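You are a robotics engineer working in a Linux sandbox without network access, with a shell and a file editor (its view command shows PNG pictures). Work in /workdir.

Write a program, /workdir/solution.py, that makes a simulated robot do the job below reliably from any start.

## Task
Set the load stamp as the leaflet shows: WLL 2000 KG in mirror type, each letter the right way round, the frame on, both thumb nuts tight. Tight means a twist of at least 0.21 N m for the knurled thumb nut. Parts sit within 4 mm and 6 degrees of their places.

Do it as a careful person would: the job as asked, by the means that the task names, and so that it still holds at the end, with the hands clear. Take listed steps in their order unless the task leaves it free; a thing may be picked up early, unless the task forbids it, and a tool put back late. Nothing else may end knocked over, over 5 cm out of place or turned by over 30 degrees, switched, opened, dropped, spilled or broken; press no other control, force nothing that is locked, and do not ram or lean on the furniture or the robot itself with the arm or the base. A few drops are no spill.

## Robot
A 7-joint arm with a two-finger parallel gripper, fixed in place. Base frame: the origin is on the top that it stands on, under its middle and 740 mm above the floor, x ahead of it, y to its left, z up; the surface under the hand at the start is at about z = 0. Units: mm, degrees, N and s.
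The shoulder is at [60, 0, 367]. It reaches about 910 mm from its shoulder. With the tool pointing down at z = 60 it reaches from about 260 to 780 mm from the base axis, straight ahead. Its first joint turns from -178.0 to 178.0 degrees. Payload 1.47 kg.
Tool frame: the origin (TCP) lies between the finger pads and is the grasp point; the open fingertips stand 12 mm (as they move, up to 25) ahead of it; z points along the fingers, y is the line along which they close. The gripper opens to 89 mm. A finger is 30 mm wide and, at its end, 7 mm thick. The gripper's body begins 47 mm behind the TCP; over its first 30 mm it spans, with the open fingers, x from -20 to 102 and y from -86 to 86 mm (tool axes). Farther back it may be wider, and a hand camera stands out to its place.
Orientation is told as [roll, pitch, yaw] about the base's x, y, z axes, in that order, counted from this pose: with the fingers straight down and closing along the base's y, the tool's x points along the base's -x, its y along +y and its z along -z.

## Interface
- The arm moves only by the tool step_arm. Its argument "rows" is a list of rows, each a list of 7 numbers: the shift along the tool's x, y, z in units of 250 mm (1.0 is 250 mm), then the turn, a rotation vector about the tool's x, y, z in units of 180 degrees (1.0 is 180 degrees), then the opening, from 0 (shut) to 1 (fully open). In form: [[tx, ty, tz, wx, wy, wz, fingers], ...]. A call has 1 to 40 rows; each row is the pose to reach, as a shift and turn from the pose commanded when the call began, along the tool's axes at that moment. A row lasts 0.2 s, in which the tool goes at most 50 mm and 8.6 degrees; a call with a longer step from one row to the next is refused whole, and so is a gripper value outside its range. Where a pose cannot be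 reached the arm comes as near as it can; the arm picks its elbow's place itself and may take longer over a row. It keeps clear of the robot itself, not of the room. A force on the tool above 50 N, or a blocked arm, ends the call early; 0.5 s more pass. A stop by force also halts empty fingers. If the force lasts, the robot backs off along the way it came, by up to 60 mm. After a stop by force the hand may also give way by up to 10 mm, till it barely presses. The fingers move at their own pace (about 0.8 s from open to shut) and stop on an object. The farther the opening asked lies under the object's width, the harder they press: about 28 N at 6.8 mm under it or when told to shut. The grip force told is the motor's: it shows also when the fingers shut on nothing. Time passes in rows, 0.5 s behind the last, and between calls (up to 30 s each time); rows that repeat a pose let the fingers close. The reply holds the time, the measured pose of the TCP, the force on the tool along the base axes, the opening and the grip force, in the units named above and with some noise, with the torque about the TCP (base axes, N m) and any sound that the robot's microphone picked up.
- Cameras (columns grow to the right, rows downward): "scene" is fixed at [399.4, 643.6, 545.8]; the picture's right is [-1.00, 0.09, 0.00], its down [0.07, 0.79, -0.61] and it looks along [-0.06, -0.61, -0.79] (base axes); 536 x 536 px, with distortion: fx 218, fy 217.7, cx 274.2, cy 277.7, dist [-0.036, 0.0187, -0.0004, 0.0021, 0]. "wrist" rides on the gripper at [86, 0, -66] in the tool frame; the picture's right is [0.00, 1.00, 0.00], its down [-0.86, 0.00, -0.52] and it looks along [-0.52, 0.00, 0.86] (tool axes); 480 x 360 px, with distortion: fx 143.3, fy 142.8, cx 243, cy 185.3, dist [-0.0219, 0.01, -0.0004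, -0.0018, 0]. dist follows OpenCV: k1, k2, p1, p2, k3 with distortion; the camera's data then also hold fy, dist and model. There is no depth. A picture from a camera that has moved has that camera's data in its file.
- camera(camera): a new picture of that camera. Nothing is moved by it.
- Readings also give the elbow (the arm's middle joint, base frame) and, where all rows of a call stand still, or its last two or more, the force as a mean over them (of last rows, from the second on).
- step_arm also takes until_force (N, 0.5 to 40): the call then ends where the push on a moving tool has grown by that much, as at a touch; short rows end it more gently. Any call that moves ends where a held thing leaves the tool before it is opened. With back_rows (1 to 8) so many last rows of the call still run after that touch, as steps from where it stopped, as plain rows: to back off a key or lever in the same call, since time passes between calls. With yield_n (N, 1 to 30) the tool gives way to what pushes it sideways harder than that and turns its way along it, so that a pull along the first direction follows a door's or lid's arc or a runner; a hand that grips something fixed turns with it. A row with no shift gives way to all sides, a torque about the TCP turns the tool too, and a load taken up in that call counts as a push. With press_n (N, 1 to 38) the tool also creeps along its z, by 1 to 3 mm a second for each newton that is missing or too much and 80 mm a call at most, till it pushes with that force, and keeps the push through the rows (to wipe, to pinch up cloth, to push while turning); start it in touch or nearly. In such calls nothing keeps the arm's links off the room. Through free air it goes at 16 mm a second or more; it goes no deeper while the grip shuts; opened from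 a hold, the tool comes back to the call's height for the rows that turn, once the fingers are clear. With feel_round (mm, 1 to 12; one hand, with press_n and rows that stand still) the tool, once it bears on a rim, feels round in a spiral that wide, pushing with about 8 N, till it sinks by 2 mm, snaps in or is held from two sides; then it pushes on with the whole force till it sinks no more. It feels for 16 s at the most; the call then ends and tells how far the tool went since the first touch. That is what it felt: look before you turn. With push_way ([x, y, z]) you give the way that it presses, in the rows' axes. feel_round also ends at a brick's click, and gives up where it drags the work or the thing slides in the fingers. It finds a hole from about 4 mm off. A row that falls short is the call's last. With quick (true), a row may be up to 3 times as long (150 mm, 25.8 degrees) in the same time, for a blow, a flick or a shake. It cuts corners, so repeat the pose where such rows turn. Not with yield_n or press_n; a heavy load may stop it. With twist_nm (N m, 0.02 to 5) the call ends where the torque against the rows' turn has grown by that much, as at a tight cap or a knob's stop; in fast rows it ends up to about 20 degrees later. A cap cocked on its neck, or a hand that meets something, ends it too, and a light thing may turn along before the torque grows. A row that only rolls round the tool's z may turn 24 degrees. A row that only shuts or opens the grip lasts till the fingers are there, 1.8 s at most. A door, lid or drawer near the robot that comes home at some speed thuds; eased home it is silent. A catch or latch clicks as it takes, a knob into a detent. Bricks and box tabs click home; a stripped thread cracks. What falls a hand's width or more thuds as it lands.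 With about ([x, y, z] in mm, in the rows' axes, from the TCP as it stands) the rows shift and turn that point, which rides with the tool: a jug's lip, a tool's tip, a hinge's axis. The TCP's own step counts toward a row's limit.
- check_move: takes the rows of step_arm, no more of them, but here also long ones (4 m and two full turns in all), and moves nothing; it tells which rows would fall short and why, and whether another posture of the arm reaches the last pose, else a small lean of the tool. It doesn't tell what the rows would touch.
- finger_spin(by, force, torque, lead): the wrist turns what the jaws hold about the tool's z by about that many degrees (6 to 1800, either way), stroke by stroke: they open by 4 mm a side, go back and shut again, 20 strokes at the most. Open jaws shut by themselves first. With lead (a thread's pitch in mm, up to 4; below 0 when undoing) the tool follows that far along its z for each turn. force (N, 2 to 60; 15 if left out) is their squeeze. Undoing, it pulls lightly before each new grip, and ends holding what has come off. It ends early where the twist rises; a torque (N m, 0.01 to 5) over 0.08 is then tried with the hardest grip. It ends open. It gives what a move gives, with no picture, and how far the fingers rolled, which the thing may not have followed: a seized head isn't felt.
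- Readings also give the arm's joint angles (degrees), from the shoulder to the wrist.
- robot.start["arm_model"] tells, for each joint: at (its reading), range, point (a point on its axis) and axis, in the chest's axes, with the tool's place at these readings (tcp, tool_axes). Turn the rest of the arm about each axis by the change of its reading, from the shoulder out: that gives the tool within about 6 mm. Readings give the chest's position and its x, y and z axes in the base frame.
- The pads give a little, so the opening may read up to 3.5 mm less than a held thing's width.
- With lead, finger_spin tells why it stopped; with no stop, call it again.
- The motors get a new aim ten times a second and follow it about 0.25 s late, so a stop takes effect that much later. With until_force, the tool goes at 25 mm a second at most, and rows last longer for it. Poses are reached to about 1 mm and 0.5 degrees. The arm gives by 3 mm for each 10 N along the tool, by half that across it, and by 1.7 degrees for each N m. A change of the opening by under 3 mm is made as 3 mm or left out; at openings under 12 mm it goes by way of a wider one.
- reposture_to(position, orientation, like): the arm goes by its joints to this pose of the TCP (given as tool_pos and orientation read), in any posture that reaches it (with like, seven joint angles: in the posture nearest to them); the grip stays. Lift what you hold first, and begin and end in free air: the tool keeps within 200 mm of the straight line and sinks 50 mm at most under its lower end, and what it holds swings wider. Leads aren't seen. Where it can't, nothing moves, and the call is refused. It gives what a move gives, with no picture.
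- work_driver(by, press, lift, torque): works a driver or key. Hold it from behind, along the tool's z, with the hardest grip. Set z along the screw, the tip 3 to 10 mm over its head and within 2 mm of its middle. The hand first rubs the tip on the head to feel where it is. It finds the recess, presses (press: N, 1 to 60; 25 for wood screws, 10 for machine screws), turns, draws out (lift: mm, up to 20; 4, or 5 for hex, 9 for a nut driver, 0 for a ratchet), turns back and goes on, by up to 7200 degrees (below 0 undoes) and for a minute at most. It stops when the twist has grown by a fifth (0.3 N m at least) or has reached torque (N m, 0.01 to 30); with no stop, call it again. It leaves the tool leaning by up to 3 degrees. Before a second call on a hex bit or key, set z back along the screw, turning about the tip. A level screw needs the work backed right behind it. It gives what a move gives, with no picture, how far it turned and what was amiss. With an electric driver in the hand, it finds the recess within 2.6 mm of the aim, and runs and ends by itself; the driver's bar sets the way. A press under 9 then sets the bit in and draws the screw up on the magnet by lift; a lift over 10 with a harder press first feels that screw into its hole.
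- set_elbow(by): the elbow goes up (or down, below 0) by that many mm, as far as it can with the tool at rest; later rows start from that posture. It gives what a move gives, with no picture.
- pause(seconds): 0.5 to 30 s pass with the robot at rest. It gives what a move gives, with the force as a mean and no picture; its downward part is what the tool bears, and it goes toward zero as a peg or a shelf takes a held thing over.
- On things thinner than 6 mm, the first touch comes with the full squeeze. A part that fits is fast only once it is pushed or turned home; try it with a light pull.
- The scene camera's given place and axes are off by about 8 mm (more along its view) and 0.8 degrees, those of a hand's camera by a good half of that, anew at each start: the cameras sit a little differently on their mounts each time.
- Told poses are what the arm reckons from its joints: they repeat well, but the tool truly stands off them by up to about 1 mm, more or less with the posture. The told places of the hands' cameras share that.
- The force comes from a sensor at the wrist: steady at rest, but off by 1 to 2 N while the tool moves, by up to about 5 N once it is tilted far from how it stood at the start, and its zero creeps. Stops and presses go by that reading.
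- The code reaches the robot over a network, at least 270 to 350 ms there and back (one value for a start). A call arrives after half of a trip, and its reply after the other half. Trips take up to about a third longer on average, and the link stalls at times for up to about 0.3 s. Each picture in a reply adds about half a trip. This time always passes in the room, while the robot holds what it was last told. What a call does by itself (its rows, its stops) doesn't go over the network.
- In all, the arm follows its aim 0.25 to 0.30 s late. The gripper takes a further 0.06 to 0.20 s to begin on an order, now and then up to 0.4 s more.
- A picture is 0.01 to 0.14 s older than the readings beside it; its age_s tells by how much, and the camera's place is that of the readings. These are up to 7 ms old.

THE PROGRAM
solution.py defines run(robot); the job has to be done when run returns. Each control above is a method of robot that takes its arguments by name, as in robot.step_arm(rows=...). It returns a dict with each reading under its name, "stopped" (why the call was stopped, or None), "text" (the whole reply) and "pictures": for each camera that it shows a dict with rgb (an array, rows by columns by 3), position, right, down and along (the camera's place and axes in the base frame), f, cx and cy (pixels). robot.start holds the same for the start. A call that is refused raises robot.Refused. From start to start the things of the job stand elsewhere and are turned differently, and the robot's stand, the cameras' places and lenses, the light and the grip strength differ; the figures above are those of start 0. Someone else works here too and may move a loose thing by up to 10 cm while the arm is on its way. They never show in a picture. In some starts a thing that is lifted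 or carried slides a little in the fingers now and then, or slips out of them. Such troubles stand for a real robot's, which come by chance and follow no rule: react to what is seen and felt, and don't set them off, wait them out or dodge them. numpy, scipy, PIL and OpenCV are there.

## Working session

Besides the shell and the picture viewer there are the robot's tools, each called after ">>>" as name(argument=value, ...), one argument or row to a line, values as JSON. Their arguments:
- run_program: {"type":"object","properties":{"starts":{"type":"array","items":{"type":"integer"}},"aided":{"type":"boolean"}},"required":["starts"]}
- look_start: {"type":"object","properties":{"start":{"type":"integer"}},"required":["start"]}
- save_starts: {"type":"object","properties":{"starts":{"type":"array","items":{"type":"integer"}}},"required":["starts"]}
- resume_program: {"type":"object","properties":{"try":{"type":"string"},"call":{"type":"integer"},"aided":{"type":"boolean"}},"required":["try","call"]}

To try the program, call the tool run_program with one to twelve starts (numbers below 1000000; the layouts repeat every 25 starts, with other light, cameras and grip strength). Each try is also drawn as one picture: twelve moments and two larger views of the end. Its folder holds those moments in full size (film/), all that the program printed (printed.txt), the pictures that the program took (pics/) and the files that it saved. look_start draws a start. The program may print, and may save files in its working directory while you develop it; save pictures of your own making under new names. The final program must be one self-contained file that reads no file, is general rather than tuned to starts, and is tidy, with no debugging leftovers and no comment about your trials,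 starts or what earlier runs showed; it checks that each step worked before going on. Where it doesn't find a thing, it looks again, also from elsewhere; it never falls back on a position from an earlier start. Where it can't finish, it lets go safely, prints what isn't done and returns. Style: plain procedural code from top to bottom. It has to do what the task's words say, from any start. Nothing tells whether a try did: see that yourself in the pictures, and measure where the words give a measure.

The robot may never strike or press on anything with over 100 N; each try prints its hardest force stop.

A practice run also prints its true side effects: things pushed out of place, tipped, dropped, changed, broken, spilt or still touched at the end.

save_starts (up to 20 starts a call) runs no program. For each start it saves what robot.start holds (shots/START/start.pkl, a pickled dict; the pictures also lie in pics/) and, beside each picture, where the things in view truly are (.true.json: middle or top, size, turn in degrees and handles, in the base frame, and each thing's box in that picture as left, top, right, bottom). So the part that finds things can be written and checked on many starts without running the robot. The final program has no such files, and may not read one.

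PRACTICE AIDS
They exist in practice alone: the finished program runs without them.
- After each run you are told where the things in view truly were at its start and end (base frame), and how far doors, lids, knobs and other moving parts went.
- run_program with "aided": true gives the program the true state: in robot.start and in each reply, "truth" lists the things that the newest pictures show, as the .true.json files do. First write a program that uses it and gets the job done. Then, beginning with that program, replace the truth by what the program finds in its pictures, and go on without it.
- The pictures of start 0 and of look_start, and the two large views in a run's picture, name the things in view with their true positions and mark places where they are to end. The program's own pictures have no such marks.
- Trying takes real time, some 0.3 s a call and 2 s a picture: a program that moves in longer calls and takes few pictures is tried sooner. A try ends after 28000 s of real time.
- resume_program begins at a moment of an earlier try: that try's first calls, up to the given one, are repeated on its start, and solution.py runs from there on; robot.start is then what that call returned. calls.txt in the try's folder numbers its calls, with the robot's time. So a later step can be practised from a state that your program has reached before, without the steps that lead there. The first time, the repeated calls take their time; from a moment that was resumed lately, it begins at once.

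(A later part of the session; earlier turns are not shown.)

```bash
cd /workdir && cat src/50_small.py src/60_plan.py
```

```text
# ---------------------------------------------------------------- finding blocks and nuts

PATCH, PATCH_CELL = 75, 0.75


def goldness(rgb):
    """How far each pixel has the colour of a block's foot or letter, from 0 to 1."""
    smooth = cv2.GaussianBlur(rgb, (0, 0), 0.9)
    tint, light = chroma(smooth) - world.wood, smooth[..., 0] / np.median(rgb[:rgb.shape[0] // 2, :, 0])
    gold = np.clip((tint @ [1, -0.38] - 0.04) / 0.05, 0, 1) * np.clip(1.5 - tint[..., 1] / 0.1, 0, 1)
    return np.float32(gold * np.clip(3 * light - 0.6, 0, 1))


def darkness(rgb):
    green = cv2.GaussianBlur(rgb[..., 1], (0, 0), 0.9)
    return np.float32(np.clip(2.5 * np.log((cv2.medianBlur(np.uint8(green), 51) + 4.0) / (green + 4)) - 0.5, 0, 1))


def likely_spots(views, middle, half, cell=2):
    """Places that may hold a block or a nut which is not known yet: (strength, 'block' or 'nut', point)."""
    def cues(rgb):
        return np.float32(np.dstack([goldness(rgb), darkness(rgb), likeness(rgb, "grey")]))

    points, maps, seen = mosaic(views, np.array([*middle[:2], 14]), half, cell, cues)
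    gold, dark, grey = np.moveaxis(cv2.GaussianBlur(maps * seen[..., None], (0, 0), 8 / cell), -1, 0)
    ticks = np.arange(-24, 25, cell)
    radius = np.hypot(*np.meshgrid(ticks, ticks))
    ring, rim = (radius > 5) & (radius < 13), (radius > 17) & (radius < 24)
    nut = cv2.filter2D(maps[..., 2], -1, ring / ring.sum() - 1.5 * rim / rim.sum()) - 2 * gold
    block = np.minimum(gold * 4, 1) * np.minimum(0.3 + dark * 4, 1) + gold / 2
    others, spots = obstacles(known("board"), -9), []
    for sort, strength, mass in (("block", block, gold * (dark + gold)), ("nut", 2 * nut - 1, nut.clip(0.5) - 0.5)):
        peaks = (strength == cv2.dilate(np.float32(strength), np.ones((11, 11)))) & (strength > 0.1) & seen
        for value, point in zip(strength[peaks], points[peaks]):
            for _ in range(3):
                near = length(points - point) < 22
                point = np.average(points[near], 0, mass[near] + 1e-9)
            if clearance((shift(point[:2], 10)[None], np.ones((1, 3))), others)[0] > 1:
                spots.append((float(value), sort, point))
    return sorted(spots, key=lambda spot: -spot[0])


@functools.lru_cache(None)
def gold_faces(kind):
    """Points on a block's foot and letter, and their normals times the area that each stands for."""
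    half, points, normals = np.array([WIDTH[kind], FLANGE, FLANGE_TOP]) / 2, [], []
    for axis, sign in itertools.product(range(3), (-1, 1)):
        counts = np.where(np.arange(3) == axis, 1, np.round(half / 2.2)).astype(int)
        ticks = [[sign] if k == axis else (np.arange(n) + 0.5) / n * 2 - 1 for k, n in enumerate(counts)]
        face = [half * p + half * Z for p in itertools.product(*ticks)]
        points += face
        normals += [np.eye(3)[axis] * sign * 4 * half.prod() / half[axis] / len(face)] * len(face)
    for x, y in itertools.product(np.arange(-15, 15.1, 2.0), np.arange(-8, 8.1, 2.0)):
        if sum(cv2.pointPolygonTest(np.float32(ring), (x, y), False) > 0 for ring in GLYPHS.get(kind, [])) % 2:
            points.append((x, y, FACE))
            normals.append(4 * Z)
    return np.array(points), np.array(normals)


def clue_maps(view, middle):
    """The view laid flat round a point, as a stack of maps: edges in eight directions, then gold."""
    _, maps, seen = mosaic([view], middle, PATCH, PATCH_CELL, lambda rgb: np.dstack([rgb, goldness(rgb)]))
    logs = np.log(cv2.GaussianBlur(maps[..., :3], (0, 0), 1.1) + 10)
    along_y, along_x = np.gradient(logs - 0.6 * logs.mean(2, keepdims=True), PATCH_CELL, axis=(0, 1))
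    slopes = np.array([length(along_y * np.cos(a) - along_x * np.sin(a)) for a in np.arange(8) * np.pi / 8])
    slopes = slopes / (slopes.max(0) + 0.025)
    stack = np.concatenate([slopes - np.roll(slopes, 4, 0) - 0.2, 0.45 * (maps[None, ..., 3] - 0.3)])
    return np.float32(stack * cv2.erode(np.uint8(seen), np.ones((7, 7)))), eye_of(view), middle


def agreement(kind, poses, clues, shifts=np.zeros((1, 2))):
    """How well a block agrees with the views at each of the poses, moved by each of the level shifts."""
    (edges, ways), (faces, normals) = outline(kind), gold_faces(kind)
    model, total = np.vstack([edges, faces]), np.zeros((len(poses), len(shifts)))
    points = apply(poses, model)
    for stack, eye, middle in clues:
        own_eyes, size = apply(inv(poses), [eye]), stack.shape[1]
        scale = (eye[2] - middle[2]) / (eye[2] - points[..., 2:])
        flats = eye[:2] + (points[..., :2] - eye[:2]) * scale
        ends = apply(poses, edges + ways)
        runs = eye[:2] + (ends[..., :2] - eye[:2]) * (eye[2] - middle[2]) / (eye[2] - ends[..., 2:]) - flats[:, :len(edges)]
        layers = np.round(np.arctan2(runs[..., 1], runs[..., 0]) / np.pi * 8) % 8
        layers = np.hstack([layers, np.full((len(poses), len(faces)), 8)])
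        weights = np.hstack([length(runs), (unit(own_eyes - faces) * normals).sum(2)])
        which, k = np.nonzero((weights > 0.3) & ~hidden(np.broadcast_to(model, points.shape), own_eyes, solid(kind)))
        cells = np.clip((flats[which, k] - middle[:2] + PATCH) / PATCH_CELL, 0, size - 1) + layers[which, k, None] * [0, size]
        pixels = np.float32(cells[:, None]) + np.float32(scale[which, k, None] / PATCH_CELL) * np.float32(shifts)
        values = sample(stack.reshape(-1, size), pixels)
        total += np.float32((which == np.arange(len(poses))[:, None]) * weights[which, k]) @ values
    return total / len(clues)


def ground_at(point):
    inside = [abs(apply(inv(board["pose"]), [point])[0, :2]) < (85, 120) for board in known("board")]
    return BOARD_TOP if np.all(inside, axis=-1).any() else 0


def corners(kind):
    poses, halves = solid(kind)
    return (at(poses)[:, None] + halves[:, None] * list(itertools.product((-1, 1), repeat=3))).reshape(-1, 3)


def rested(kind, attitude, point, ground):
    """A block in this attitude with its middle over the point and its lowest corner on the ground."""
    middle = apply(attitude, [(0, 0, top_of(kind) / 2)])[0]
    return shift(point[:2] - middle[:2], ground - apply(attitude, corners(kind))[:, 2].min()) @ attitude


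def lies(kind):
    """The attitudes in which a block rests on a level top: on its foot, its side, its front and its head."""
    slant = np.degrees(np.arctan2((FLANGE - BODY) / 2, min(top_of(kind), BODY_TOP) - FLANGE_TOP))
    return [np.eye(4), turn(Y, 90), turn(X, 90 + slant), turn(X, 180)]


def attitudes(kind, point):
    """The ways in which a block can rest near the point: (leans, turn before yaw, turn after yaw, ground)."""
    grounds = {ground_at(point + 14 * way) for way in (X, -X, Y, -Y)}
    found = [(False, lie, np.eye(4), ground) for lie in lies(kind) for ground in grounds]
    for board in known("board"):
        offset = apply(inv(board["pose"]), [point])[0, :2]
        beyond = abs(offset) - (85, 120)
        for k in np.flatnonzero((abs(beyond) < 30) & (beyond[::-1] < 20)):
            found.append((True, np.eye(4), turn(np.cross(Z, board["pose"][:3, k] * np.sign(offset[k])), 21), 0))
    return found


def read_block(views, point, kinds=tuple(WIDTH)):
    """The block that the views show near the point, with its kind, its pose and how well it agrees."""
    clues, guesses, blocks = [clue_maps(view, point) for view in views], [], []
    ticks = np.arange(-14, 15, 2)
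    shifts = np.array([s for s in itertools.product(ticks, ticks) if length(s) < 15.5])
    for kind in kinds:
        for leans, lie, lean, ground in attitudes(kind, point):
            poses = np.array([rested(kind, lean @ turn(Z, yaw) @ lie, point, ground) for yaw in range(0, 360, 10)])
            scores = agreement(kind, poses, clues, shifts)
            best, moved_by = np.unravel_index(scores.argmax(), scores.shape)
            guesses.append((scores.max(), kind, shift(shifts[moved_by], 0) @ poses[best], leans))
    guesses.sort(key=lambda guess: -guess[0])
    for (_, kind, pose, leans), half_turn in itertools.product(guesses[:8], (0, 180)):
        blocks.append(refined({"kind": kind, "pose": pose @ turn(Z, half_turn), "leans": leans}, views, clues))
    best = max(blocks, key=lambda block: block["score"])
    blocks.append(refined(dict(best, leans=True), views, clues))
    level = [block for block in blocks if not block["leans"]]
    tilted = [block for block in blocks if min(abs(lean_of(block["pose"]) - lean_of(lie)) for lie in lies(block["kind"])) > 6]
    world.rivals = blocks
    return max(level + tilted or blocks, key=lambda block: block["score"])


def refined(block, views, clues):
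    fit_edges([block], views, (3, 1.5), (5, 5, 3, 6, 6, 8) if block["leans"] else (5, 5, 0, 0, 0, 8))
    block["score"] = agreement(block["kind"], block["pose"][None], clues)[0, 0] * (0.93 if block["leans"] else 1)
    return block


# ---------------------------------------------------------------- planning grasps

def way_in(goal):
    """The poses by which the open hand comes to a grasp: above it, behind it, at it."""
    behind = goal @ shift(0, 0, -30)
    return np.array([shift(0, 0, 45) @ behind, behind, goal])


def hand_room(goals, width, opening, others):
    """How far the hand keeps from the other boxes on its way to each grasp, while it shuts and as it lifts."""
    wide, shut = joined(fingers(opening), palm(opening)), joined(fingers(width), palm(width))
    stages = [*[(pose, wide) for pose in way_in(goals)], (goals @ shift(0, 0, -14), wide), (goals, shut),
              (shift(0, 0, 25) @ goals, shut), (shift(0, 0, 60) @ goals, shut)]
    room = np.full(len(goals), 12.0)
    for poses, boxes in stages:
        left = room > 0
        room[left] = np.minimum(room[left], clearance(moved(poses[left], boxes), others, 12.0))
    return room


def reach_for(goals, others):
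    """For each grasp, the arm's posture there and its awkwardness (infinite if the way in is out of reach)."""
    joints, costs = postures(goals, others)
    for poses in (*way_in(goals)[:2], shift(0, 0, 60) @ goals) if len(goals) else ():
        near, good = solve_joints(poses, joints, 12)
        swing = abs(near - joints).max(1)
        costs = costs + np.where(good & (arm_room(near, others) > 8), (swing / 50) ** 2, np.inf)
    return joints, costs


def best_grasps(thing, holds, width, costs, groups):
    """The best clear grasp of each group of holds, as dicts, the best first."""
    others, goals = obstacles([thing], 0), thing["pose"] @ holds
    openings = np.array([width + 15, width + 9])
    rooms = np.array([hand_room(goals, width, opening, others) for opening in openings])
    totals = costs + np.where(rooms > 1.5, 2 / rooms.clip(1.5, 6), np.inf) + [[0], [0.25]]
    costs, openings = totals.min(0), openings[totals.argmin(0)]
    order = np.argsort(costs)[:np.isfinite(costs).sum()]
    order = order[np.unique(groups[order], return_index=True)[1]]
    joints, awkward = reach_for(goals[order], others)
    grasps = [{"hold": holds[k], "width": width, "opening": openings[k], "joints": posture, "cost": costs[k] + extra}
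              for k, posture, extra in zip(order, joints, awkward) if extra < np.inf]
    return sorted(grasps, key=lambda grasp: grasp["cost"])


def setting_grasp(block, place):
    """A grasp from which a standing block can be set: across its body, the fingers clear of the one before it."""
    if lean_of(block["pose"]) > 4:
        return None
    options = list(itertools.product((0, 180), (2.5, 4), (11, 14)))
    holds = np.array([shift(WIDTH[block["kind"]] / 2 - 15 - short, 0, low + tip(BODY)) @ turn(Z, flip) @ DOWN
                      for flip, short, low in options])
    costs = reach_for(place @ holds, obstacles([block], 0))[1] + [short / 5 + low / 10 for _, short, low in options]
    return next(iter(best_grasps(block, holds, BODY, costs, np.array(options)[:, 0])), None)


@functools.lru_cache(None)
def any_holds(kind, axis):
    """All holds that close along one axis of a block: the holds, their width, their weakness and their groups."""
    w, top, closing = WIDTH[kind] / 2, top_of(kind), np.eye(3)[axis]
    low, high = np.array([[(0, -11, 0), (0, 11, top - 1)], [(-w, 0, FLANGE_TOP), (w, 0, top - 1)],
                          [(2 - w, -9, top / 2), (w - 2, 9, top / 2)]][axis], float)
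    width, middle = (2 * w, BODY, top)[axis], (low + high) / 2
    face = np.array(list(itertools.product(*[np.arange(a, b + 0.1, 2) for a, b in zip(low, high)])))
    along_y = (turn(Z, 90), np.eye(4), turn(X, 90))[axis]
    turns = np.array([shift(middle) @ turn(closing, angle) @ along_y @ turn(Z, flip)
                      for angle in range(0, 360, 10) for flip in (0, 180)])
    slides = np.array([shift(side, 0, deep - tip(width)) for side in range(-16, 17, 4) for deep in (-1, 2, 5, 8, 11)])
    holds, groups = (turns[:, None] @ slides).reshape(-1, 4, 4), np.repeat(np.arange(len(turns)), len(slides))
    x, _, z = np.moveaxis(apply(inv(holds), face), -1, 0)
    area = 4.0 * ((abs(x) < 14) & (z < tip(width) - 1) & (z > tip(width) - 34)).sum(1)
    good = area >= 60
    if axis == 1:
        good &= clearance(moved(holds, fingers(width)), tuple(part[1:] for part in shape(kind))) > 2.5
    return holds[good], width, 130 / area[good] + 0.5 * (axis == 2), groups[good]


def free_spots(block):
    """Bare places on the table within easy reach, the roomiest first and well apart."""
    points, bare = world.table
    far = length(points[:, :2] - arm.points[0, :2])
    points, far = points[bare & (abs(far - 470) < 150)], far[bare & (abs(far - 470) < 150)]
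    posts = np.array([shift(point[:2], 20) for point in points])[:, None], np.array([[1, 1, 19]])
    room = clearance(posts, obstacles([block], -500), 110.0)
    merit = room - abs(far - 480) / 5 - length(points - at(known("holder")[0]["pose"])) / 15
    spots = []
    for k in np.argsort(-merit):
        if room[k] > 35 and len(spots) < 5 and all(length(points[k] - spot) > 90 for spot in spots):
            spots.append(points[k])
    return spots


def place_for(thing, grasp, lie, spots):
    """Where the thing can be put down in this attitude from this grasp: (cost, pose, posture), or None."""
    others, hold = obstacles([thing], 0), grasp["hold"]
    places, costs = [], []
    for (rank, spot), yaw in itertools.product(enumerate(spots), range(0, 360, 30)):
        places.append(rested(thing["kind"], turn(Z, yaw) @ lie, spot, 0))
        costs.append(0.15 * rank + 2 * (places[-1][:2, 2] @ unit(spot[:2] - arm.points[0, :2])) + 2 * length(lie[:2, 2]))
    places, costs = np.reshape(places, (-1, 4, 4)), np.array(costs)
    clear = np.flatnonzero(hand_room(places @ hold, grasp["width"], grasp["width"] + 12, others) > 1.5)
    joints, awkward = reach_for(places[clear] @ hold, others)
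    costs = costs[clear] + awkward + abs(joints[:, 6] - grasp["joints"][6]) / 300
    return (costs.min(), places[clear][costs.argmin()], joints[costs.argmin()]) if np.isfinite(costs).any() else None


def plan_shift(block):
    """A grasp and a place that bring a block nearer to standing free: (grasp, pose, posture), or None."""
    kind, grasps, spots = block["kind"], [], free_spots(block)
    for axis in range(3):
        if abs(block["pose"][2, axis]) < 0.5:
            holds, width, weakness, groups = any_holds(kind, axis)
            down = lean_of(block["pose"] @ holds, -Z) < 76
            grasps += best_grasps(block, holds[down], width, weakness[down], groups[down])
    side, face = lies(kind)[1:3]
    for group in ([np.eye(4)], [lie @ turn(Z, flip) for lie in (side, face) for flip in (0, 180)]):
        options = [(grasp, lie, lean_of(rested(kind, lie, Z, 0) @ grasp["hold"], -Z)) for grasp in grasps for lie in group
                   if abs((lie @ grasp["hold"])[2, 1]) < 0.3]
        options = [(grasp["cost"] + (lean / 50) ** 2, grasp, lie) for grasp, lie, lean in options if lean < 76]
        plans = []
        for cost, grasp, lie in sorted(options, key=lambda option: option[0]):
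            place = place_for(block, grasp, lie, spots)
            plans += [(cost + place[0], grasp, *place[1:])] if place else []
            if len(plans) == 3:
                break
        if plans:
            return min(plans, key=lambda plan: plan[0])[1:]
    return None
```

```bash
cd /workdir && cat dev/off.py dev/aid.py dev/collect.py dev/e1.py; cat tmp/p1.py; cat build.sh
```

```text
import glob,pickle,sys,time
sys.path.insert(0,'/workdir/dev')
for f in sorted(glob.glob('/workdir/src/*.py')): exec(compile(open(f).read(),f,'exec'))
from truth import things as true_things
np.set_printoptions(suppress=True,precision=2,linewidth=170)
KIND={'letter w block':'W','letter l block':'L','blank block':'blank','figure two block':'2','zero block':'0','kilogram block':'KG','figure four block':'4','letter t block':'T','knurled thumb nut':'nut','clamp frame':'frame','type holder':'holder','frame rest':'rest','type board':'board','leaflet':'leaflet'}
def from_truth(T):
    out=[]
    for t in T:
        k=KIND[t['name']]; P=flat(*t['centre'][:2],t['yaw'],t['foot_top_z'][0])
        if k=='holder': P=P@shift(0,-49.4,0)
        out.append(dict(kind=k,pose=P,tilt=t['tilt'],true=t))
    H=[t for t in out if t['kind']=='holder'][0]['pose']
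    if not any(t['kind']=='leaflet' for t in out): out.append(dict(kind='leaflet',pose=H@shift(20,300,0),tilt=0))
    return out
def fake(i):
    learn_arm(SimpleNamespace(start=pickle.load(open(f'/workdir/shots/{i%25}/start.pkl','rb'))))
DATA={int(f.split('start')[1].split('/')[0]):f for f in sorted(glob.glob('/workdir/runs/01[234]_start*/data.pkl'))}
def save(f,im): cv2.imwrite(f,np.ascontiguousarray(np.clip(im,0,255).astype(np.uint8)[...,::-1]) if im.ndim==3 else np.clip(im,0,255).astype(np.uint8))
def load(i):
    d=pickle.load(open(DATA[i],'rb')); fake(i)
    V=[SimpleNamespace(**dict(v,rgb=np.float32(v['rgb']))) for v in d['views']]
    world.mount=np.eye(4); world.things=[]; world.unseen=0; world.views=[]
    world.lens_in_hand=inv(V[0].tool)@V[0].told
    T=from_truth(d['truth'])
    return V,T
def tiles(t,k,f='/workdir/tmp/a.png'):
    t=[np.dstack([x]*3) if x.ndim==2 else x for x in t]
    while len(t)%k: t.append(t[0]*0)
    save(f,np.vstack([np.hstack(t[r*k:r*k+k]) for r in range(len(t)//k)]))
def of(T,k): return [t for t in T if t['kind']==k]
def err(P,T,k):
    e=min([inv(t['pose'])@P for t in of(T,k)],key=lambda e:length(at(e)[:2])); return np.r_[at(e)[:2],(yaw_of(e)+90)%180-90].round(1)
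def big(i):
    V,T=load(i)
    hi=[v for v in V if v.tag=='high']; mid=[v for v in V if v.tag in('high','mid')]
    c=np.mean([eye_of(v) for v in hi],0)
    _,rgb,seen=mosaic(hi,c*[1,1,0],400,8); ch=chroma(rgb)[seen]; world.wood=np.median(ch[ch[:,1]<np.median(ch[:,1])+0.05],0)
    H,s=match_patches('holder',hi,c,500,22); F,f=match_patches('frame',hi,at(H),400,26,range(0,180,3))
    y=round(yaw_of(H))
    L,l=match_patches('leaflet',mid,at(H@shift(0,300,0)),160,0,range(y-16,y+17,2))
    B=[match_patches('board',mid,at(H@shift(u,0,0)),160,9,range(y-45,y+46,2))[0] for u in(-300,300)]
    world.things=[dict(kind='holder',pose=H),dict(kind='frame',pose=shift(0,0,21)@F),dict(kind='leaflet',pose=L)]+[dict(kind='board',pose=b) for b in B]
    return V,T
def ready(i):
    V,T=load(i); c=pickle.load(open(f'/workdir/tmp/cal{i}.pkl','rb')); world.mount,world.things,world.wood=c['mount'],c['things'],c['wood']
    for t in T: t['views']=[v for v in V if v.tag==('close',t.get('true',{}).get('name'),tuple(t.get('true',{}).get('centre',())))]
    return V,T

# ---- dev only
import pickle, json, time
np.set_printoptions(suppress=True,precision=2,linewidth=170)
KIND={'letter w block':'W','letter l block':'L','blank block':'blank','figure two block':'2','zero block':'0','kilogram block':'KG','figure four block':'4','letter t block':'T','knurled thumb nut':'nut','clamp frame':'frame','type holder':'holder','frame rest':'rest','type board':'board','leaflet':'leaflet'}
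def from_truth(T):
    out=[]
    for t in T:
        k=KIND[t['name']]; P=flat(*t['centre'][:2],t['yaw'],t['foot_top_z'][0])
        if k=='holder': P=P@shift(0,-49.4,0)
        out.append(dict(kind=k,pose=P,tilt=t['tilt'],true=t))
    H=[t for t in out if t['kind']=='holder'][0]['pose']
    if not any(t['kind']=='leaflet' for t in out): out.append(dict(kind='leaflet',pose=H@shift(20,300,0),tilt=0))
    return out
def kinds(k): return [t for t in world.things if t['kind']==k]
NS=[0]
def dsnap(name='wrist'):
    r=arm.robot.camera(camera=name); NS[0]+=1
    pickle.dump(r,open(f'snap{NS[0]:03d}.pkl','wb'))
    return r
def show(tag):
    H=kinds('holder')[0]['pose']; p=inv(H)@arm.pose
    print(tag,'uvz',at(p),'F',arm.force@H[:3,:3],'T',np.array(arm.reply['torque'])@H[:3,:3],'op',arm.reply['opening'],arm.reply['grip_force'],'|',arm.reply['stopped'])
def rec(tag,point,eye,**k):
    t0=time.time()
    try: v=look(point,eye,**k)
    except Trouble as e:
        print('TROUBLE',tag,e); return
    if v is None: print('none',tag,np.array(point),np.array(eye)); return
    d=length(at(v.told)-eye)
    if d>5: print('far',tag,d.round())
    REC.append(dict(tag=tag,told=v.told,lens=v.lens,rgb=v.rgb.astype(np.uint8),gap=v.gap,joints=arm.joints,tool=arm.pose))
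REC=[]
def run(robot):
    learn_arm(robot)
    world.mount=np.eye(4); world.things=[]; world.unseen=275
    world.lens_in_hand=inv(arm.pose)@view_of(robot.start['pictures']['wrist']).told
    TR={(t['name'],tuple(t['centre'])):t for t in robot.start['truth']}
    p=at(arm.pose).copy(); a0=np.degrees(np.arctan2(p[1],p[0]-60))
    move(shift(0,0,max(0,340-p[2]))@arm.aim)
    cam=arm.robot.camera
    class R:
        def __getattr__(s,n): return getattr(robot,n)
        def camera(s,**k):
            r=robot.camera(**k)
            for t in r['truth']: TR.setdefault((t['name'],tuple(t['centre'])),t)
            return r
    arm.robot=R()
    for da,r in ((-40,330),(-40,560),(0,560),(0,330),(40,330),(40,560)):
        q=at(shift(60,0,0)@turn(Z,a0+da)@shift(r,0,0))
        rec('high',q,q+[0,0,430])
    T=from_truth(list(TR.values())); world.things=T
    H=kinds('holder')[0]['pose']; F=kinds('frame')[0]['pose']; hy=yaw_of(H)
    for u in (-200,200):
        q=at(H@shift(u,90,0)); rec('mid',q,q+[0,0,390])
    world.unseen=46
    for P,u,h,y in ((F,70,150,0),(F,-70,150,180),(F,0,200,90),(H,0,200,270),(H,-70,150,0),(H,70,150,180)):
        q=at(P@shift(u,0,0)); rec('cal',q,q*[1,1,0]+[0,0,h+20],yaws=[hy+90+y+d for d in (-30,0,30)])
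    for i,u in enumerate((-370,-125,125,370)):
        for v in (-190,-20,150)[::(-1)**i]:
            q=at(H@shift(u,v,0)); rec('ras',q,q+[0,0,250])
    rng=np.random.default_rng(0)
    T=from_truth(list(TR.values())); world.things=T
    todo=[t for t in T if t['kind'] in WIDTH or t['kind']=='nut']
    while todo:
        t=min(todo,key=lambda t:length(at(t['pose'])-at(arm.pose))); todo=[o for o in todo if o is not t]
        q=np.r_[t['true']['centre'][:2],20]+np.r_[rng.normal(0,4,2),0]
        a=np.degrees(np.arctan2(q[1],q[0]-60))
        for k in ((0,120,240) if t['kind']!='nut' else (60,240)):
            rec(('close',t['true']['name'],tuple(t['true']['centre'])),q,q+at(turn(Z,a+60+k)@shift(60,0,115)))
    pickle.dump(dict(views=REC,truth=list(TR.values())),open('data.pkl','wb'))
    print(len(REC),'views')
def run(robot):
    learn_arm(robot)
    world.things=from_truth(robot.start['truth'])
    H=kinds('holder')[0]['pose']
    b=kinds('W')[0]
    best=None
    for s in (0,180):
        hold=shift(-3,0,13+25.2)@turn(Z,s)@DOWN
        j,c=postures([b['pose']@hold,H@shift(76,0,17)@hold],obstacles([b]))
        print(s,j,c)
        if best is None or c.sum()<best[0]: best=(c.sum(),hold)
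    hold=best[1]
    g=b['pose']@hold
    grip(45)
    travel(shift(0,0,60)@g); show('above')
    move(g,rest=1); show('at')
    grip(0); show('gripped'); print(arm.reply['text'])
    arm.held,arm.hold=b,hold
    move(shift(0,0,60)@g,rest=2); show('up'); dsnap()
    P=H@shift(60,0,16.6)@hold
    travel(shift(0,0,50)@P); show('over'); dsnap()
    move(shift(0,0,10)@P,rest=3); show('near'); dsnap()
    move(shift(0,0,-4)@P,pace=2,until_force=4); show('down'); print(arm.reply['text'])
    move(arm.aim,rest=3); show('rest'); dsnap()
    move(arm.aim,rest=10,press_n=8,feel_round=3); show('felt'); print(arm.reply['text']); dsnap()
    move(shift(0,0,2)@arm.aim,rest=3); show('eased')
    A=arm.aim.copy()
    for d in ((0,1),(0,-1)):
        for k in range(0,5):
            move(shift(H[:3,:3]@[0,d[1]*k,0])@A,rest=3); show(f'v {d[1]*k}')
        move(A,rest=2)
    move(shift(H[:3,:3]@[25,0,0])@A,pace=2,until_force=3); show('slid')
    A=arm.aim.copy()
    for k in range(0,5):
        move(shift(H[:3,:3]@[k,0,0])@A,rest=3); show(f'u {k}')
    move(A,rest=2); dsnap()
    grip(32); move(shift(0,0,50)@arm.aim,rest=2); dsnap(); print([ (t['name'],t['centre'],t['yaw'],t['foot_top_z']) for t in dsnap()['truth'] if 'w block' in t['name'] or 'holder' in t['name']])
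exec(open('dev/off.py').read())
world.unseen=42
def slot(H,n): return H@shift(89-sum(WIDTH[k] for k in LINE[:n])-WIDTH[LINE[n]]/2,0,15)
for i in [int(a) for a in sys.argv[1:]]:
    if i in DATA:
        V,T=ready(i); W=world.things; B=[]
        for t in T:
            if t['kind'] in WIDTH or t['kind']=='nut':
                if t['tilt']:
                    b=read_block(t['views'],np.array([*t['true']['centre'][:2],14]),[t['kind']]); t['pose']=b['pose']
                W.append(t)
    else:
        fake(i); world.things=W=from_truth(true_things(i))
        for t in known('frame'):
            if not known('rest'): W.append(dict(kind='rest',pose=shift(0,0,-21)@t['pose']))
    world.unseen=42
    H=known('holder')[0]['pose']; P=apply(H,[(u,v,0) for u in range(-500,501,20) for v in range(-380,200,20)]); world.table=P,np.ones(len(P),bool)
    done=[]
    for n,k in enumerate(LINE):
        c=[t for t in known(k) if not any(t is d for d in done)]
        if not c: continue
        b=c[0]; done.append(b); msg=''; t0=time.time()
        for step in range(4):
            g=setting_grasp(b,slot(H,n))
            if g: break
            p=plan_shift(b); r=length(at(b['pose'])[:2]-[60,0])
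            if not p: msg+=f' STUCK r{r:.0f} lean{lean_of(b["pose"]):.0f}'; break
            G=b['pose']@p[0]['hold']; ax=int(abs(p[0]['hold'][:3,1]).argmax())
            msg+=f' [r{r:.0f} lean{lean_of(b["pose"]):.0f} ax{"xyz"[ax]} tilt{lean_of(G,-Z)*np.sign(G[2,0]):.0f} c{p[0]["cost"]:.1f} -> lean{lean_of(p[1]):.0f} tilt{lean_of(p[1]@p[0]["hold"],-Z)*np.sign((p[1]@p[0]["hold"])[2,0]):.0f} at{apply(inv(H),[at(p[1])])[0,:2].round()}]'
            b['pose']=p[1]
        if msg or (g and g['cost']>5): print(i,k,msg,g and round(g['cost'],1),f'{time.time()-t0:.0f}s',flush=True)
        b['pose']=slot(H,n)
#!/bin/bash
cd /workdir; cat src/*.py "$@" > solution.py; python3 -m py_compile solution.py && wc -l solution.py
```

```bash
cd /workdir && cat tmp/oa.txt tmp/ob.txt; cat runs/011*/printed.txt | head -60; grep -n "tilt" tmp/lay.txt | head -5; head -30 tmp/lay.txt
```

```text
16 L  [r241 lean90 axy tilt-20 c2.6 -> lean90 tilt-20 at[ 257. -255.]] [r508 lean90 axy tilt50 c1.9 -> lean0 tilt-40 at[ 260. -240.]] 2.5 2s
16 2  [r751 lean0 axx tilt20 c1.1 -> lean0 tilt20 at[ 260. -240.]] 2.3 2s
16 0  [r667 lean0 axx tilt0 c1.0 -> lean0 tilt0 at[ 260. -240.]] 2.2 1s
102 L  [r684 lean21 axx tilt-1 c1.2 -> lean0 tilt20 at[-160. -300.]] 2.5 2s
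102 2  [r603 lean21 axy tilt-21 c0.9 -> lean0 tilt-0 at[-160. -300.]] 2.3 2s
102 0  [r222 lean0 axx tilt-20 c1.1 -> lean0 tilt-20 at[-160. -300.]] 2.4 2s
105 W  6.8 0s
105 L  [r429 lean0 axx tilt0 c1.0 -> lean0 tilt0 at[-220. -320.]] 5.2 1s
105 L  [r185 lean0 axx tilt-30 c1.2 -> lean0 tilt-30 at[-220. -320.]] 4.5 1s
105 2  [r656 lean0 axx tilt0 c0.7 -> lean0 tilt0 at[-220. -320.]] 2.4 2s
105 0  8.3 0s
105 0  [r601 lean101 axx tilt-1 c0.8 -> lean101 tilt-1 at[-234. -316.]] [r492 lean101 axx tilt-9 c0.7 -> lean101 tilt-9 at[-235. -324.]] [r494 lean101 axx tilt-9 c0.7 -> lean101 tilt-9 at[-235. -324.]] [r494 lean101 axx tilt-9 c0.7 -> lean101 tilt-9 at[-235. -324.]] None 8s
105 0  [r163 lean0 axx tilt-30 c1.1 -> lean0 tilt-30 at[-220. -320.]] 2.4 1s
105 KG  8.2 0s
106 L  8.2 0s
106 blank  [r660 lean90 axy tilt70 c4.6 -> lean0 tilt-20 at[-120. -320.]] 2.5 1s
106 2  [r793 lean0 axx tilt30 c1.0 -> lean0 tilt30 at[-120. -320.]] 2.3 2s
106 0  [r353 lean90 axz tilt0 c2.9 -> lean90 tilt0 at[-135. -321.]] [r500 lean90 axy tilt-20 c5.3 -> lean0 tilt70 at[-120. -320.]] 2.4 2s
106 0  [r742 lean0 axx tilt20 c1.2 -> lean0 tilt20 at[-120. -320.]] 2.4 2s
121 W  [r196 lean0 axx tilt-30 c1.0 -> lean0 tilt-30 at[-100. -320.]] 2.8 2s
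121 L  [r243 lean90 axy tilt70 c2.6 -> lean0 tilt-20 at[-100. -320.]] 2.6 1s
121 0  7.0 0s
121 0  [r562 lean101 axx tilt11 c1.0 -> lean101 tilt11 at[-113. -328.]] [r490 lean101 axx tilt1 c0.9 -> lean101 tilt1 at[-113. -328.]] [r490 lean101 axx tilt1 c0.9 -> lean101 tilt1 at[-113. -328.]] [r490 lean101 axx tilt1 c0.9 -> lean101 tilt1 at[-113. -328.]] None 8s
121 KG  [r328 lean101 axx tilt-1 c0.9 -> lean101 tilt-1 at[-115. -321.]] [r490 lean101 axx tilt-1 c1.3 -> lean101 tilt-1 at[-115. -321.]] [r490 lean101 axx tilt-1 c1.3 -> lean101 tilt-1 at[-115. -321.]] [r490 lean101 axx tilt-1 c1.3 -> lean101 tilt-1 at[-115. -321.]] None 8s
104 L  STUCK r789 lean90 None 1s
104 0  [r746 lean0 axy tilt20 c1.0 -> lean0 tilt20 at[-120. -340.]] 2.7 2s
107 W  6.5 0s
107 L  [r804 lean0 axx tilt40 c1.9 -> lean0 tilt40 at[ 180. -200.]] 2.3 2s
107 2  [r556 lean0 axx tilt-0 c0.9 -> lean0 tilt-0 at[ 180. -200.]] 2.2 1s
107 0  [r339 lean17 axy tilt-24 c0.9 -> lean0 tilt-10 at[ 180. -200.]] 2.2 2s
107 0  [r814 lean0 axx tilt40 c1.6 -> lean0 tilt40 at[ 180. -200.]] 2.3 2s
107 0  STUCK r120 lean0 None 0s
109 W  [r209 lean0 axy tilt-20 c1.0 -> lean0 tilt-20 at[-140. -300.]] 2.4 2s
109 2  [r721 lean20 axy tilt31 c1.2 -> lean0 tilt40 at[-140. -300.]] 2.6 2s
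109 0  [r790 lean90 axy tilt40 c1.9 -> lean90 tilt40 at[-150. -311.]] [r486 lean90 axy tilt60 c1.9 -> lean0 tilt-30 at[-140. -300.]] 2.6 2s
109 0  7.2 0s
0 W  8.3 0s
0 2  [r245 lean0 axy tilt-30 c1.5 -> lean0 tilt-30 at[-200. -300.]] 2.6 1s
0 0  [r247 lean0 axy tilt-20 c1.0 -> lean0 tilt-20 at[-200. -300.]] 2.5 2s
0 KG  [r204 lean0 axy tilt-40 c1.3 -> lean0 tilt-40 at[-200. -300.]] 2.5 2s
1 L  [r490 lean0 axx tilt-0 c0.8 -> lean0 tilt-0 at[500. 180.]] 2.6 1s
1 0  [r125 lean0 axx tilt-40 c1.0 -> lean0 tilt-40 at[-200. -340.]] 2.7 1s
3 L  [r803 lean0 axy tilt40 c1.5 -> lean0 tilt40 at[-180. -120.]] 2.7 2s
3 0  [r174 lean0 axx tilt-30 c1.1 -> lean0 tilt-30 at[-180. -120.]] 2.3 1s
3 0  [r759 lean0 axy tilt20 c0.9 -> lean0 tilt20 at[-180. -120.]] 2.6 2s
8 blank  [r771 lean0 axx tilt20 c1.4 -> lean0 tilt20 at[-200. -140.]] 2.4 1s
8 0  7.7 0s
110 W  [r174 lean0 axx tilt-30 c1.5 -> lean0 tilt-30 at[-180. -280.]] 2.6 2s
110 blank  [r321 lean0 axx tilt0 c1.2 -> lean0 tilt0 at[-180. -280.]] 2.4 1s
110 0  5.7 0s
110 0  [r710 lean0 axy tilt10 c0.8 -> lean0 tilt10 at[-180. -280.]] 2.2 2s
110 0  [r232 lean0 axx tilt-20 c0.9 -> lean0 tilt-20 at[-180. -280.]] 2.3 2s
110 KG  [r296 lean23 axx tilt-33 c0.8 -> lean0 tilt-10 at[-180. -280.]] 2.3 2s
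111 W  6.6 0s
111 blank  [r747 lean0 axy tilt20 c1.5 -> lean0 tilt20 at[-200. -240.]] 2.3 2s
111 2  [r729 lean0 axx tilt20 c0.9 -> lean0 tilt20 at[-200. -240.]] 2.4 2s
111 0  [r189 lean90 axy tilt70 c2.9 -> lean0 tilt-20 at[-200. -240.]] 2.6 1s
111 0  7.2 0s
113 W  [r192 lean0 axx tilt-30 c1.0 -> lean0 tilt-30 at[ -80. -360.]] [r480 lean0 axx tilt-20 c0.8 -> lean0 tilt-20 at[ -80. -360.]] [r480 lean0 axx tilt-20 c0.8 -> lean0 tilt-20 at[ -80. -360.]] [r480 lean0 axx tilt-20 c0.8 -> lean0 tilt-20 at[ -80. -360.]] None 7s
113 L  [r725 lean0 axy tilt10 c0.9 -> lean0 tilt10 at[ -80. -360.]] [r480 lean0 axx tilt-20 c0.8 -> lean0 tilt-20 at[ -80. -360.]] [r480 lean0 axx tilt-20 c0.8 -> lean0 tilt-20 at[ -80. -360.]] [r480 lean0 axx tilt-20 c0.8 -> lean0 tilt-20 at[ -80. -360.]] None 8s
113 L  [r323 lean23 axx tilt4 c1.1 -> lean0 tilt-20 at[ -80. -360.]] [r480 lean0 axx tilt-20 c0.8 -> lean0 tilt-20 at[ -80. -360.]] [r480 lean0 axx tilt-20 c0.8 -> lean0 tilt-20 at[ -80. -360.]] [r480 lean0 axx tilt-20 c0.8 -> lean0 tilt-20 at[ -80. -360.]] None 8s
113 2  [r823 lean0 axx tilt40 c1.8 -> lean0 tilt40 at[-180. -340.]] 2.8 2s
113 0  [r497 lean0 axx tilt-0 c0.7 -> lean0 tilt-0 at[-200. -180.]] 2.4 2s
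113 0  [r207 lean0 axx tilt-20 c1.2 -> lean0 tilt-20 at[-200. -180.]] 2.3 2s
115 W  [r232 lean101 axz tilt-23 c2.2 -> lean101 tilt-23 at[-275. -356.]] [r482 lean101 axx tilt-9 c0.7 -> lean101 tilt-9 at[-274. -364.]] [r484 lean101 axx tilt-9 c0.7 -> lean101 tilt-9 at[-274. -364.]] [r484 lean101 axx tilt-9 c0.7 -> lean101 tilt-9 at[-274. -364.]] None 8s
115 L  5.9 0s
117 W  [r717 lean0 axx tilt10 c0.7 -> lean0 tilt10 at[-460. -240.]] 2.3 2s
117 blank  [r392 lean90 axy tilt0 c2.7 -> lean90 tilt0 at[-256. -270.]] [r501 lean90 axy tilt70 c7.9 -> lean0 tilt-20 at[-260. -260.]] 2.3 2s
117 2  6.2 0s
117 KG  STUCK r803 lean90 None 1s
120 blank  [r786 lean90 axy tilt30 c4.1 -> lean90 tilt30 at[-150. -355.]] [r492 lean90 axz tilt0 c2.3 -> lean90 tilt0 at[-151. -361.]] [r494 lean90 axy tilt0 c2.3 -> lean90 tilt0 at[-151. -361.]] [r494 lean90 axy tilt0 c2.3 -> lean90 tilt0 at[-151. -361.]] None 4s
120 2  [r678 lean90 axy tilt-20 c2.7 -> lean0 tilt70 at[-140. -360.]] 2.4 1s
120 0  5.7 0s
120 0  [r161 lean0 axy tilt-30 c1.4 -> lean0 tilt-30 at[-140. -360.]] 2.6 2s
122 0  [r584 lean90 axy tilt60 c1.8 -> lean0 tilt-30 at[-240. -380.]] 2.5 1s
122 0  [r225 lean0 axx tilt-20 c1.0 -> lean0 tilt-20 at[-240. -380.]] 2.4 2s
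123 W  [r758 lean0 axy tilt20 c1.2 -> lean0 tilt20 at[ 140. -340.]] 2.5 2s
123 L  [r468 lean0 axx tilt-0 c0.9 -> lean0 tilt-0 at[ 140. -340.]] 2.3 1s
123 blank  [r333 lean23 axx tilt-3 c1.3 -> lean0 tilt20 at[ 140. -340.]] 2.4 1s
123 2  [r174 lean0 axy tilt-30 c2.2 -> lean0 tilt-30 at[ 140. -340.]] 2.2 1s
124 L  [r653 lean21 axx tilt13 c0.7 -> lean0 tilt-10 at[   0. -360.]] 2.3 2s
124 L  STUCK r378 lean90 None 1s
124 blank  [r747 lean0 axx tilt20 c1.5 -> lean0 tilt20 at[   0. -360.]] 2.3 1s
124 0  [r211 lean0 axx tilt-30 c1.1 -> lean0 tilt-30 at[   0. -360.]] 2.3 2s
12 W  5.6 0s
12 L  [r178 lean0 axx tilt-30 c1.5 -> lean0 tilt-30 at[-140. -340.]] 2.5 1s
14 L  [r238 lean0 axx tilt-20 c0.9 -> lean0 tilt-20 at[  80. -360.]] 2.4 2s
14 0  [r393 lean0 axy tilt-20 c1.0 -> lean0 tilt-20 at[  80. -360.]] 2.3 1s
14 0  [r825 lean0 axx tilt40 c2.0 -> lean0 tilt40 at[  80. -360.]] 2.5 2s
19 L  [r817 lean0 axx tilt40 c1.6 -> lean0 tilt40 at[-100. -320.]] 2.5 2s
19 L  [r170 lean0 axy tilt-30 c1.2 -> lean0 tilt-30 at[-100. -320.]] 2.6 1s
19 blank  [r607 lean0 axx tilt0 c1.0 -> lean0 tilt0 at[-100. -320.]] 2.3 1s
19 0  [r148 lean0 axy tilt-40 c1.0 -> lean0 tilt-40 at[-100. -320.]] 2.6 1s
19 KG  5.2 0s
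0 [[-28.85  15.27   2.45 164.43 -64.27   0.72 -99.19]
 [ 32.73  16.83   2.41 156.2   -5.71   7.03 -49.26]] [1.04 0.07]
180 [[  8.91  15.33  -3.17 164.3   65.09   0.93 -16.21]
 [ 45.33  17.    -5.75 155.97  13.32   7.3  116.65]] [0.89 0.28]
above uvz [313.8 -19.3 107.2] F [ 0.2 -0.1 -0.1] T [0.03 0.02 0.  ] op 45.1 0.2 | None
at uvz [313.6 -19.   46.4] F [0.1 0.2 0.3] T [-0.03  0.02  0.  ] op 45.1 0.1 | None
gripped uvz [313.6 -19.1  46.5] F [0.14 0.08 0.33] T [-0.   -0.03  0.  ] op 22.1 28.2 | None
t: 7.6
tool_pos: [305.6, -44.6, 46.5]
orientation: [-0.2, 0.1, -42.9]
wrist_force: [-0.2, -0.2, 0.5]
mean force: [0.08, -0.14, 0.33]
torque: [-0.03, 0.0, 0.0]
opening: 22.1
grip_force: 28.2
joint angles: [-9.5, 13.2, 2.0, 170.2, 9.3, -3.3, -153.9]
elbow: [177.0, -18.0, 640.2]
joints allow a turn about the tool's z of: [360.0, -80.0]
chest position: [0.0, -0.0, 367.2]
chest axes: [[1.0, 0.0, 0.0], [0.0, 1.0, 0.0], [0.0, 0.0, 1.0]]
up uvz [314.8 -18.7 107. ] F [ 0.02 -0.3  -0.99] T [ 0.01  0.02 -0.01] op 22.1 28.2 | None
over uvz [ 57.2  -0.4 104.5] F [-0.2  0.  -1.6] T [ 0.01 -0.03  0.01] op 22.1 27.7 | None
near uvz [56.9  0.3 65. ] F [-0.33  0.25 -1.84] T [-0.01 -0.01  0.  ] op 22.1 27.9 | None
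down uvz [56.5  0.7 60. ] F [-0.1  0.3  0.3] T [-0.04 -0.03  0.01] op 22.1 28.0 | stopped in row 5: the force on the tool changed by as much as was asked; the commanded pose now lies on the row's line, as far along as the tool got
t: 17.5
tool_pos: [325.4, 212.5, 60.0]
orientation: [0.0, -0.1, -90.1]
wrist_force: [0.3, 0.1, 0.3]
torque: [-0.03, 0.04, 0.01]
opening: 22.1
grip_force: 28.0
joint angles: [35.0, 16.6, 2.6, 154.4, -5.3, 9.1, -47.2]
elbow: [168.1, 79.1, 632.8]
joints allow a turn about the tool's z of: [280.0, -170.0]
chest position: [0.0, -0.0, 367.2]
chest axes: [[1.0, 0.0, 0.0], [0.0, 1.0, 0.0], [0.0, 0.0, 1.0]]
stopped in row 5: the force on the tool changed by as much as was asked; the commanded pose now lies on the row's line, as far along as the tool got
rest uvz [56.5  0.7 60. ] F [-0.17  0.39  0.1 ] T [-0.02 -0.03  0.  ] op 22.1 27.5 | None
felt uvz [55.4 -1.7 52.6] F [ 0.61 -0.28  5.15] T [0.06 0.01 0.  ] op 22.1 27.7 | stopped in row 11: it sank and bears again, or is held from two sides; the commanded pose is now the measured one
t: 24.0
tool_pos: [323.0, 213.6, 52.6]
orientation: [-0.1, -0.1, -89.9]
wrist_force: [0.6, 0.2, 0.1]
mean force: [-0.28, -0.61, 5.15]
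torque: [0.01, -0.06, 0.0]
opening: 22.1
grip_force: 27.7
joint angles: [35.1, 18.3, 2.6, 154.2, -5.7, 7.8, -46.8]
elbow: [173.9, 83.0, 628.9]
joints allow a turn about the tool's z of: [280.0, -170.0]
the tool went since the first touch: [-2.5, 1.1, -7.4]
chest position: [0.0, -0.0, 367.2]
chest axes: [[1.0, 0.0, 0.0], [0.0, 1.0, 0.0], [0.0, 0.0, 1.0]]
stopped in row 11: it sank and bears again, or is held from two sides; the commanded pose is now the measured one
eased uvz [55.5 -1.4 54.7] F [-0.24  0.39 -1.49] T [ 0.02 -0.01 -0.01] op 22.1 27.8 | None
v 0 uvz [55.5 -1.4 54.7] F [-0.27  0.26 -1.42] T [ 0.03 -0.02  0.  ] op 22.1 28.3 | None
v 1 uvz [55.5 -0.8 54.7] F [ 0.14 -0.29 -1.38] T [0.02 0.05 0.  ] op 22.1 27.9 | None
v 2 uvz [55.8 -0.6 54.8] F [ 0.47 -2.13 -1.95] T [-0.05  0.04 -0.05] op 22.1 27.5 | None
v 3 uvz [55.5 -0.4 53.9] F [ 0.66 -4.44 -0.4 ] T [-0.17 -0.04 -0.08] op 22.1 27.9 | None
v 4 uvz [55.5 -0.4 53.9] F [-1.06 -6.12 -0.71] T [-0.24  0.03 -0.09] op 22.1 27.9 | None
START 0 [249.2, 392.1, 314.1] [0.0, 0.0, 0.0] [56.5, -5.7, 7.5, 125.4, 0.9, 60.2, -116.5] scene [399.4 643.6 545.8] 218.0 143.3 (360, 480, 3) (536, 536, 3)
    blank block [237.0, 501.0, 20.0] [12.0, 30.0, 22.0] -133.0 0 [9.0, 31.0] {}
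    clamp frame [175.0, 276.0, 24.0] [292.0, 46.0, 5.0] -88.0 0 [21.0, 26.0] {}
    figure four block [349.0, 502.0, 24.0] [20.0, 30.0, 30.0] -78.0 0 [9.0, 40.0] {}
    figure two block [53.0, 245.0, 15.0] [18.0, 30.0, 30.0] 55.0 0 [0.0, 31.0] {}
    frame rest [175.0, 276.0, 11.0] [270.0, 60.0, 21.0] -88.0 0 [0.0, 21.0] {}
    kilogram block [259.0, 45.0, 24.0] [32.0, 30.0, 30.0] 95.0 0 [9.0, 40.0] {}
    knurled thumb nut [432.0, 393.0, 7.0] [28.0, 28.0, 13.0] -65.0 0 [0.0, 13.0] {}
    knurled thumb nut [492.0, 180.0, 7.0] [28.0, 28.0, 13.0] 51.0 0 [0.0, 13.0] {}
    letter l block [246.0, 255.0, 15.0] [16.0, 30.0, 30.0] 84.0 0 [0.0, 31.0] {}
    letter l block [491.0, 278.0, 15.0] [16.0, 30.0, 30.0] 84.0 0 [0.0, 31.0] {}
    letter w block [308.0, -47.0, 24.0] [26.0, 30.0, 30.0] -43.0 0 [9.0, 40.0] {}
    type board [290.0, 537.0, 11.0] [170.0, 240.0, 21.0] -84.0 0 [0.0, 21.0] {}
    type holder [373.0, 269.0, 22.0] [300.0, 154.0, 44.0] -90.0 0 [0.0, 44.0] {}
    zero block [259.0, 337.0, 15.0] [19.0, 30.0, 30.0] 101.0 0 [0.0, 31.0] {}
    zero block [285.0, -102.0, 24.0] [19.0, 30.0, 30.0] -51.0 0 [9.0, 40.0] {}
    zero block [451.0, -19.0, 15.0] [19.0, 30.0, 30.0] -161.0 0 [0.0, 31.0] {}
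START 1 [78.1, 494.2, 280.7] [0.0, 0.0, 0.0] [82.2, 7.4, 5.9, 115.9, -0.9, 56.7, -91.4] scene [397.5 645.5 705. ] 274.5 143.3 (360, 480, 3) (536, 536, 3)
    blank block [204.0, 692.0, 11.0] [12.0, 30.0, 22.0] 97.0 0 [0.0, 22.0] {}
    clamp frame [97.0, 340.0, 24.0] [292.0, 46.0, 5.0] -80.0 0 [21.0, 26.0] {}
    figure four block [368.0, 522.0, 24.0] [20.0, 30.0, 30.0] -79.0 0 [9.0, 40.0] {}
    figure two block [188.0, 268.0, 15.0] [18.0, 30.0, 30.0] 57.0 0 [0.0, 31.0] {}
    frame rest [97.0, 340.0, 11.0] [270.0, 60.0, 21.0] -80.0 0 [0.0, 21.0] {}
    kilogram block [346.0, 99.0, 24.0] [32.0, 30.0, 30.0] 43.0 0 [9.0, 40.0] {}
    knurled thumb nut [384.0, 174.0, 7.0] [28.0, 28.0, 13.0] -75.0 0 [0.0, 13.0] {}
    knurled thumb nut [452.0, 263.0, 7.0] [28.0, 28.0, 13.0] 98.0 0 [0.0, 13.0] {}
    letter l block [432.0, 319.0, 15.0] [16.0, 30.0, 30.0] -7.0 0 [0.0, 31.0] {}
    letter l block [454.0, 175.0, 15.0] [16.0, 30.0, 30.0] -118.0 0 [0.0, 31.0] {}
    letter w block [420.0, 47.0, 24.0] [26.0, 30.0, 30.0] 47.0 0 [9.0, 40.0] {}
    type board [310.0, 557.0, 11.0] [170.0, 240.0, 21.0] -86.0 0 [0.0, 21.0] {}
```

View /workdir/start0/pics/000_scene.png

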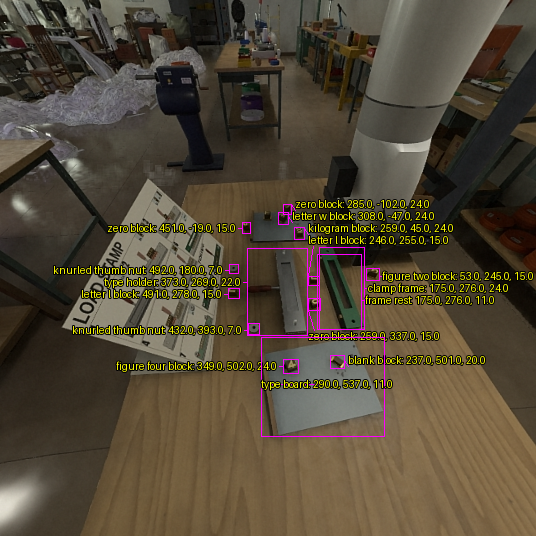

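```bash
cd /workdir && ls runs/011*/ runs/011*/pics && python3 -c "
import cv2,glob,numpy as np
f=sorted(glob.glob('runs/011*/pics/*wrist.png')); print(f)
im=[cv2.imread(x) for x in f[1:5]]
t=[cv2.resize(i,None,fx=1.6,fy=1.6,interpolation=cv2.INTER_CUBIC) for i in im]
cv2.imwrite('tmp/a.png',np.vstack([np.hstack(t[:2]),np.hstack(t[2:4])]))
"; cat tmp/m9.py tmp/m10.py
```

```text
runs/011_start0/:
calls.txt
film
film.png
pics
printed.txt
snap001.pkl
snap002.pkl
snap003.pkl
snap004.pkl
snap005.pkl
snap006.pkl
snap007.pkl
snap008.pkl
solution.py

runs/011_start0/pics:
000_scene.json
000_scene.png
000_wrist.json
000_wrist.png
007_wrist.json
007_wrist.png
010_wrist.json
010_wrist.png
012_wrist.json
012_wrist.png
016_wrist.json
016_wrist.png
018_wrist.json
018_wrist.png
045_wrist.json
045_wrist.png
049_wrist.json
049_wrist.png
050_wrist.json
050_wrist.png
['runs/011_start0/pics/000_wrist.png', 'runs/011_start0/pics/007_wrist.png', 'runs/011_start0/pics/010_wrist.png', 'runs/011_start0/pics/012_wrist.png', 'runs/011_start0/pics/016_wrist.png', 'runs/011_start0/pics/018_wrist.png', 'runs/011_start0/pics/045_wrist.png', 'runs/011_start0/pics/049_wrist.png', 'runs/011_start0/pics/050_wrist.png']
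exec(open('dev/off.py').read())
for i in DATA:
    V,T=ready(i); H=world.things[0]['pose']; t0=time.time()
    S=likely_spots([v for v in V if v.tag in('ras','cal','mid')],at(H),560)
    used=set(); res={'block':[],'nut':[]}
    for t in T:
        so='block' if t['kind'] in WIDTH else 'nut' if t['kind']=='nut' else None
        if so:
            d=[length(s[2][:2]-t['true']['centre'][:2]) if s[1]==so else 999 for s in S]; k=int(np.argmin(d)); used.add(k)
            res[so].append((round(S[k][0],2),round(d[k]),t['kind']))
    fp=lambda so:[(round(s[0],2),*apply(inv(H),[s[2]])[0,:2].round().tolist()) for k,s in enumerate(S) if k not in used and s[1]==so][:3]
    print(i,sorted(res['block'])[:2],'maxd',max(r[1] for r in res['block']),'FP',fp('block'),'|',[r[:2] for r in res['nut']],'FP',fp('nut')[:1],round(time.time()-t0,1))
exec(open('dev/off.py').read())
R=[]
for i in [int(a) for a in sys.argv[2:]]:
    V,T=ready(i); H=world.things[0]['pose']
    S=likely_spots([v for v in V if v.tag in('ras','cal','mid')],at(H),560)
    for t in T:
        if t['kind'] in WIDTH and t['views']:
            c=np.array(t['true']['centre']); s=min([s for s in S if s[1]=='block'],key=lambda s:length(s[2][:2]-c[:2])); t0=time.time()
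            b=read_block(t['views'],s[2]); mid=apply(b['pose'],[[0,0,top_of(b['kind'])/2]])[0]
            dy=(yaw_of(b['pose'])-t['true']['yaw']+180)%360-180
            if t['kind'] in('0','blank'): dy=(dy+90)%180-90
            riv=max([r['score'] for r in world.rivals if r['kind']!=b['kind'] or (b['kind'] not in('0','blank') and abs(rotvec(inv(r['pose'])@b['pose'])).max()>25)]+[0])
            bad=b['kind']!=t['kind'] or length(mid-c)>2 or abs(lean_of(b['pose'])-t['tilt'])>3 or (t['tilt']<40 and abs(dy)>3)
            R.append((i,t['kind'],t['tilt'],b['score'],riv,bad,length(s[2][:2]-c[:2]),time.time()-t0,b))
            if bad or t['tilt'] or riv>0.85*b['score']: print('BAD' if bad else '   ',i,t['kind'],t['tilt'],len(t['views']),'spot',round(length(s[2][:2]-c[:2])),'->',b['kind'],b['leans'],round(lean_of(b['pose'])),(mid-c).round(1),round(dy),'score',round(b['score']),round(riv),flush=True)
pickle.dump(R,open(f'tmp/R{sys.argv[1]}.pkl','wb'))
print(len(R),'bad',sum(r[5] for r in R),'time',np.mean([r[7] for r in R]),'spot',np.percentile([r[6] for r in R],[50,100]),{k:np.percentile([r[3] for r in R if r[1]==k and not r[2]],[0,50]).round().tolist() for k in WIDTH if any(r[1]==k and not r[2] for r in R)})
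```

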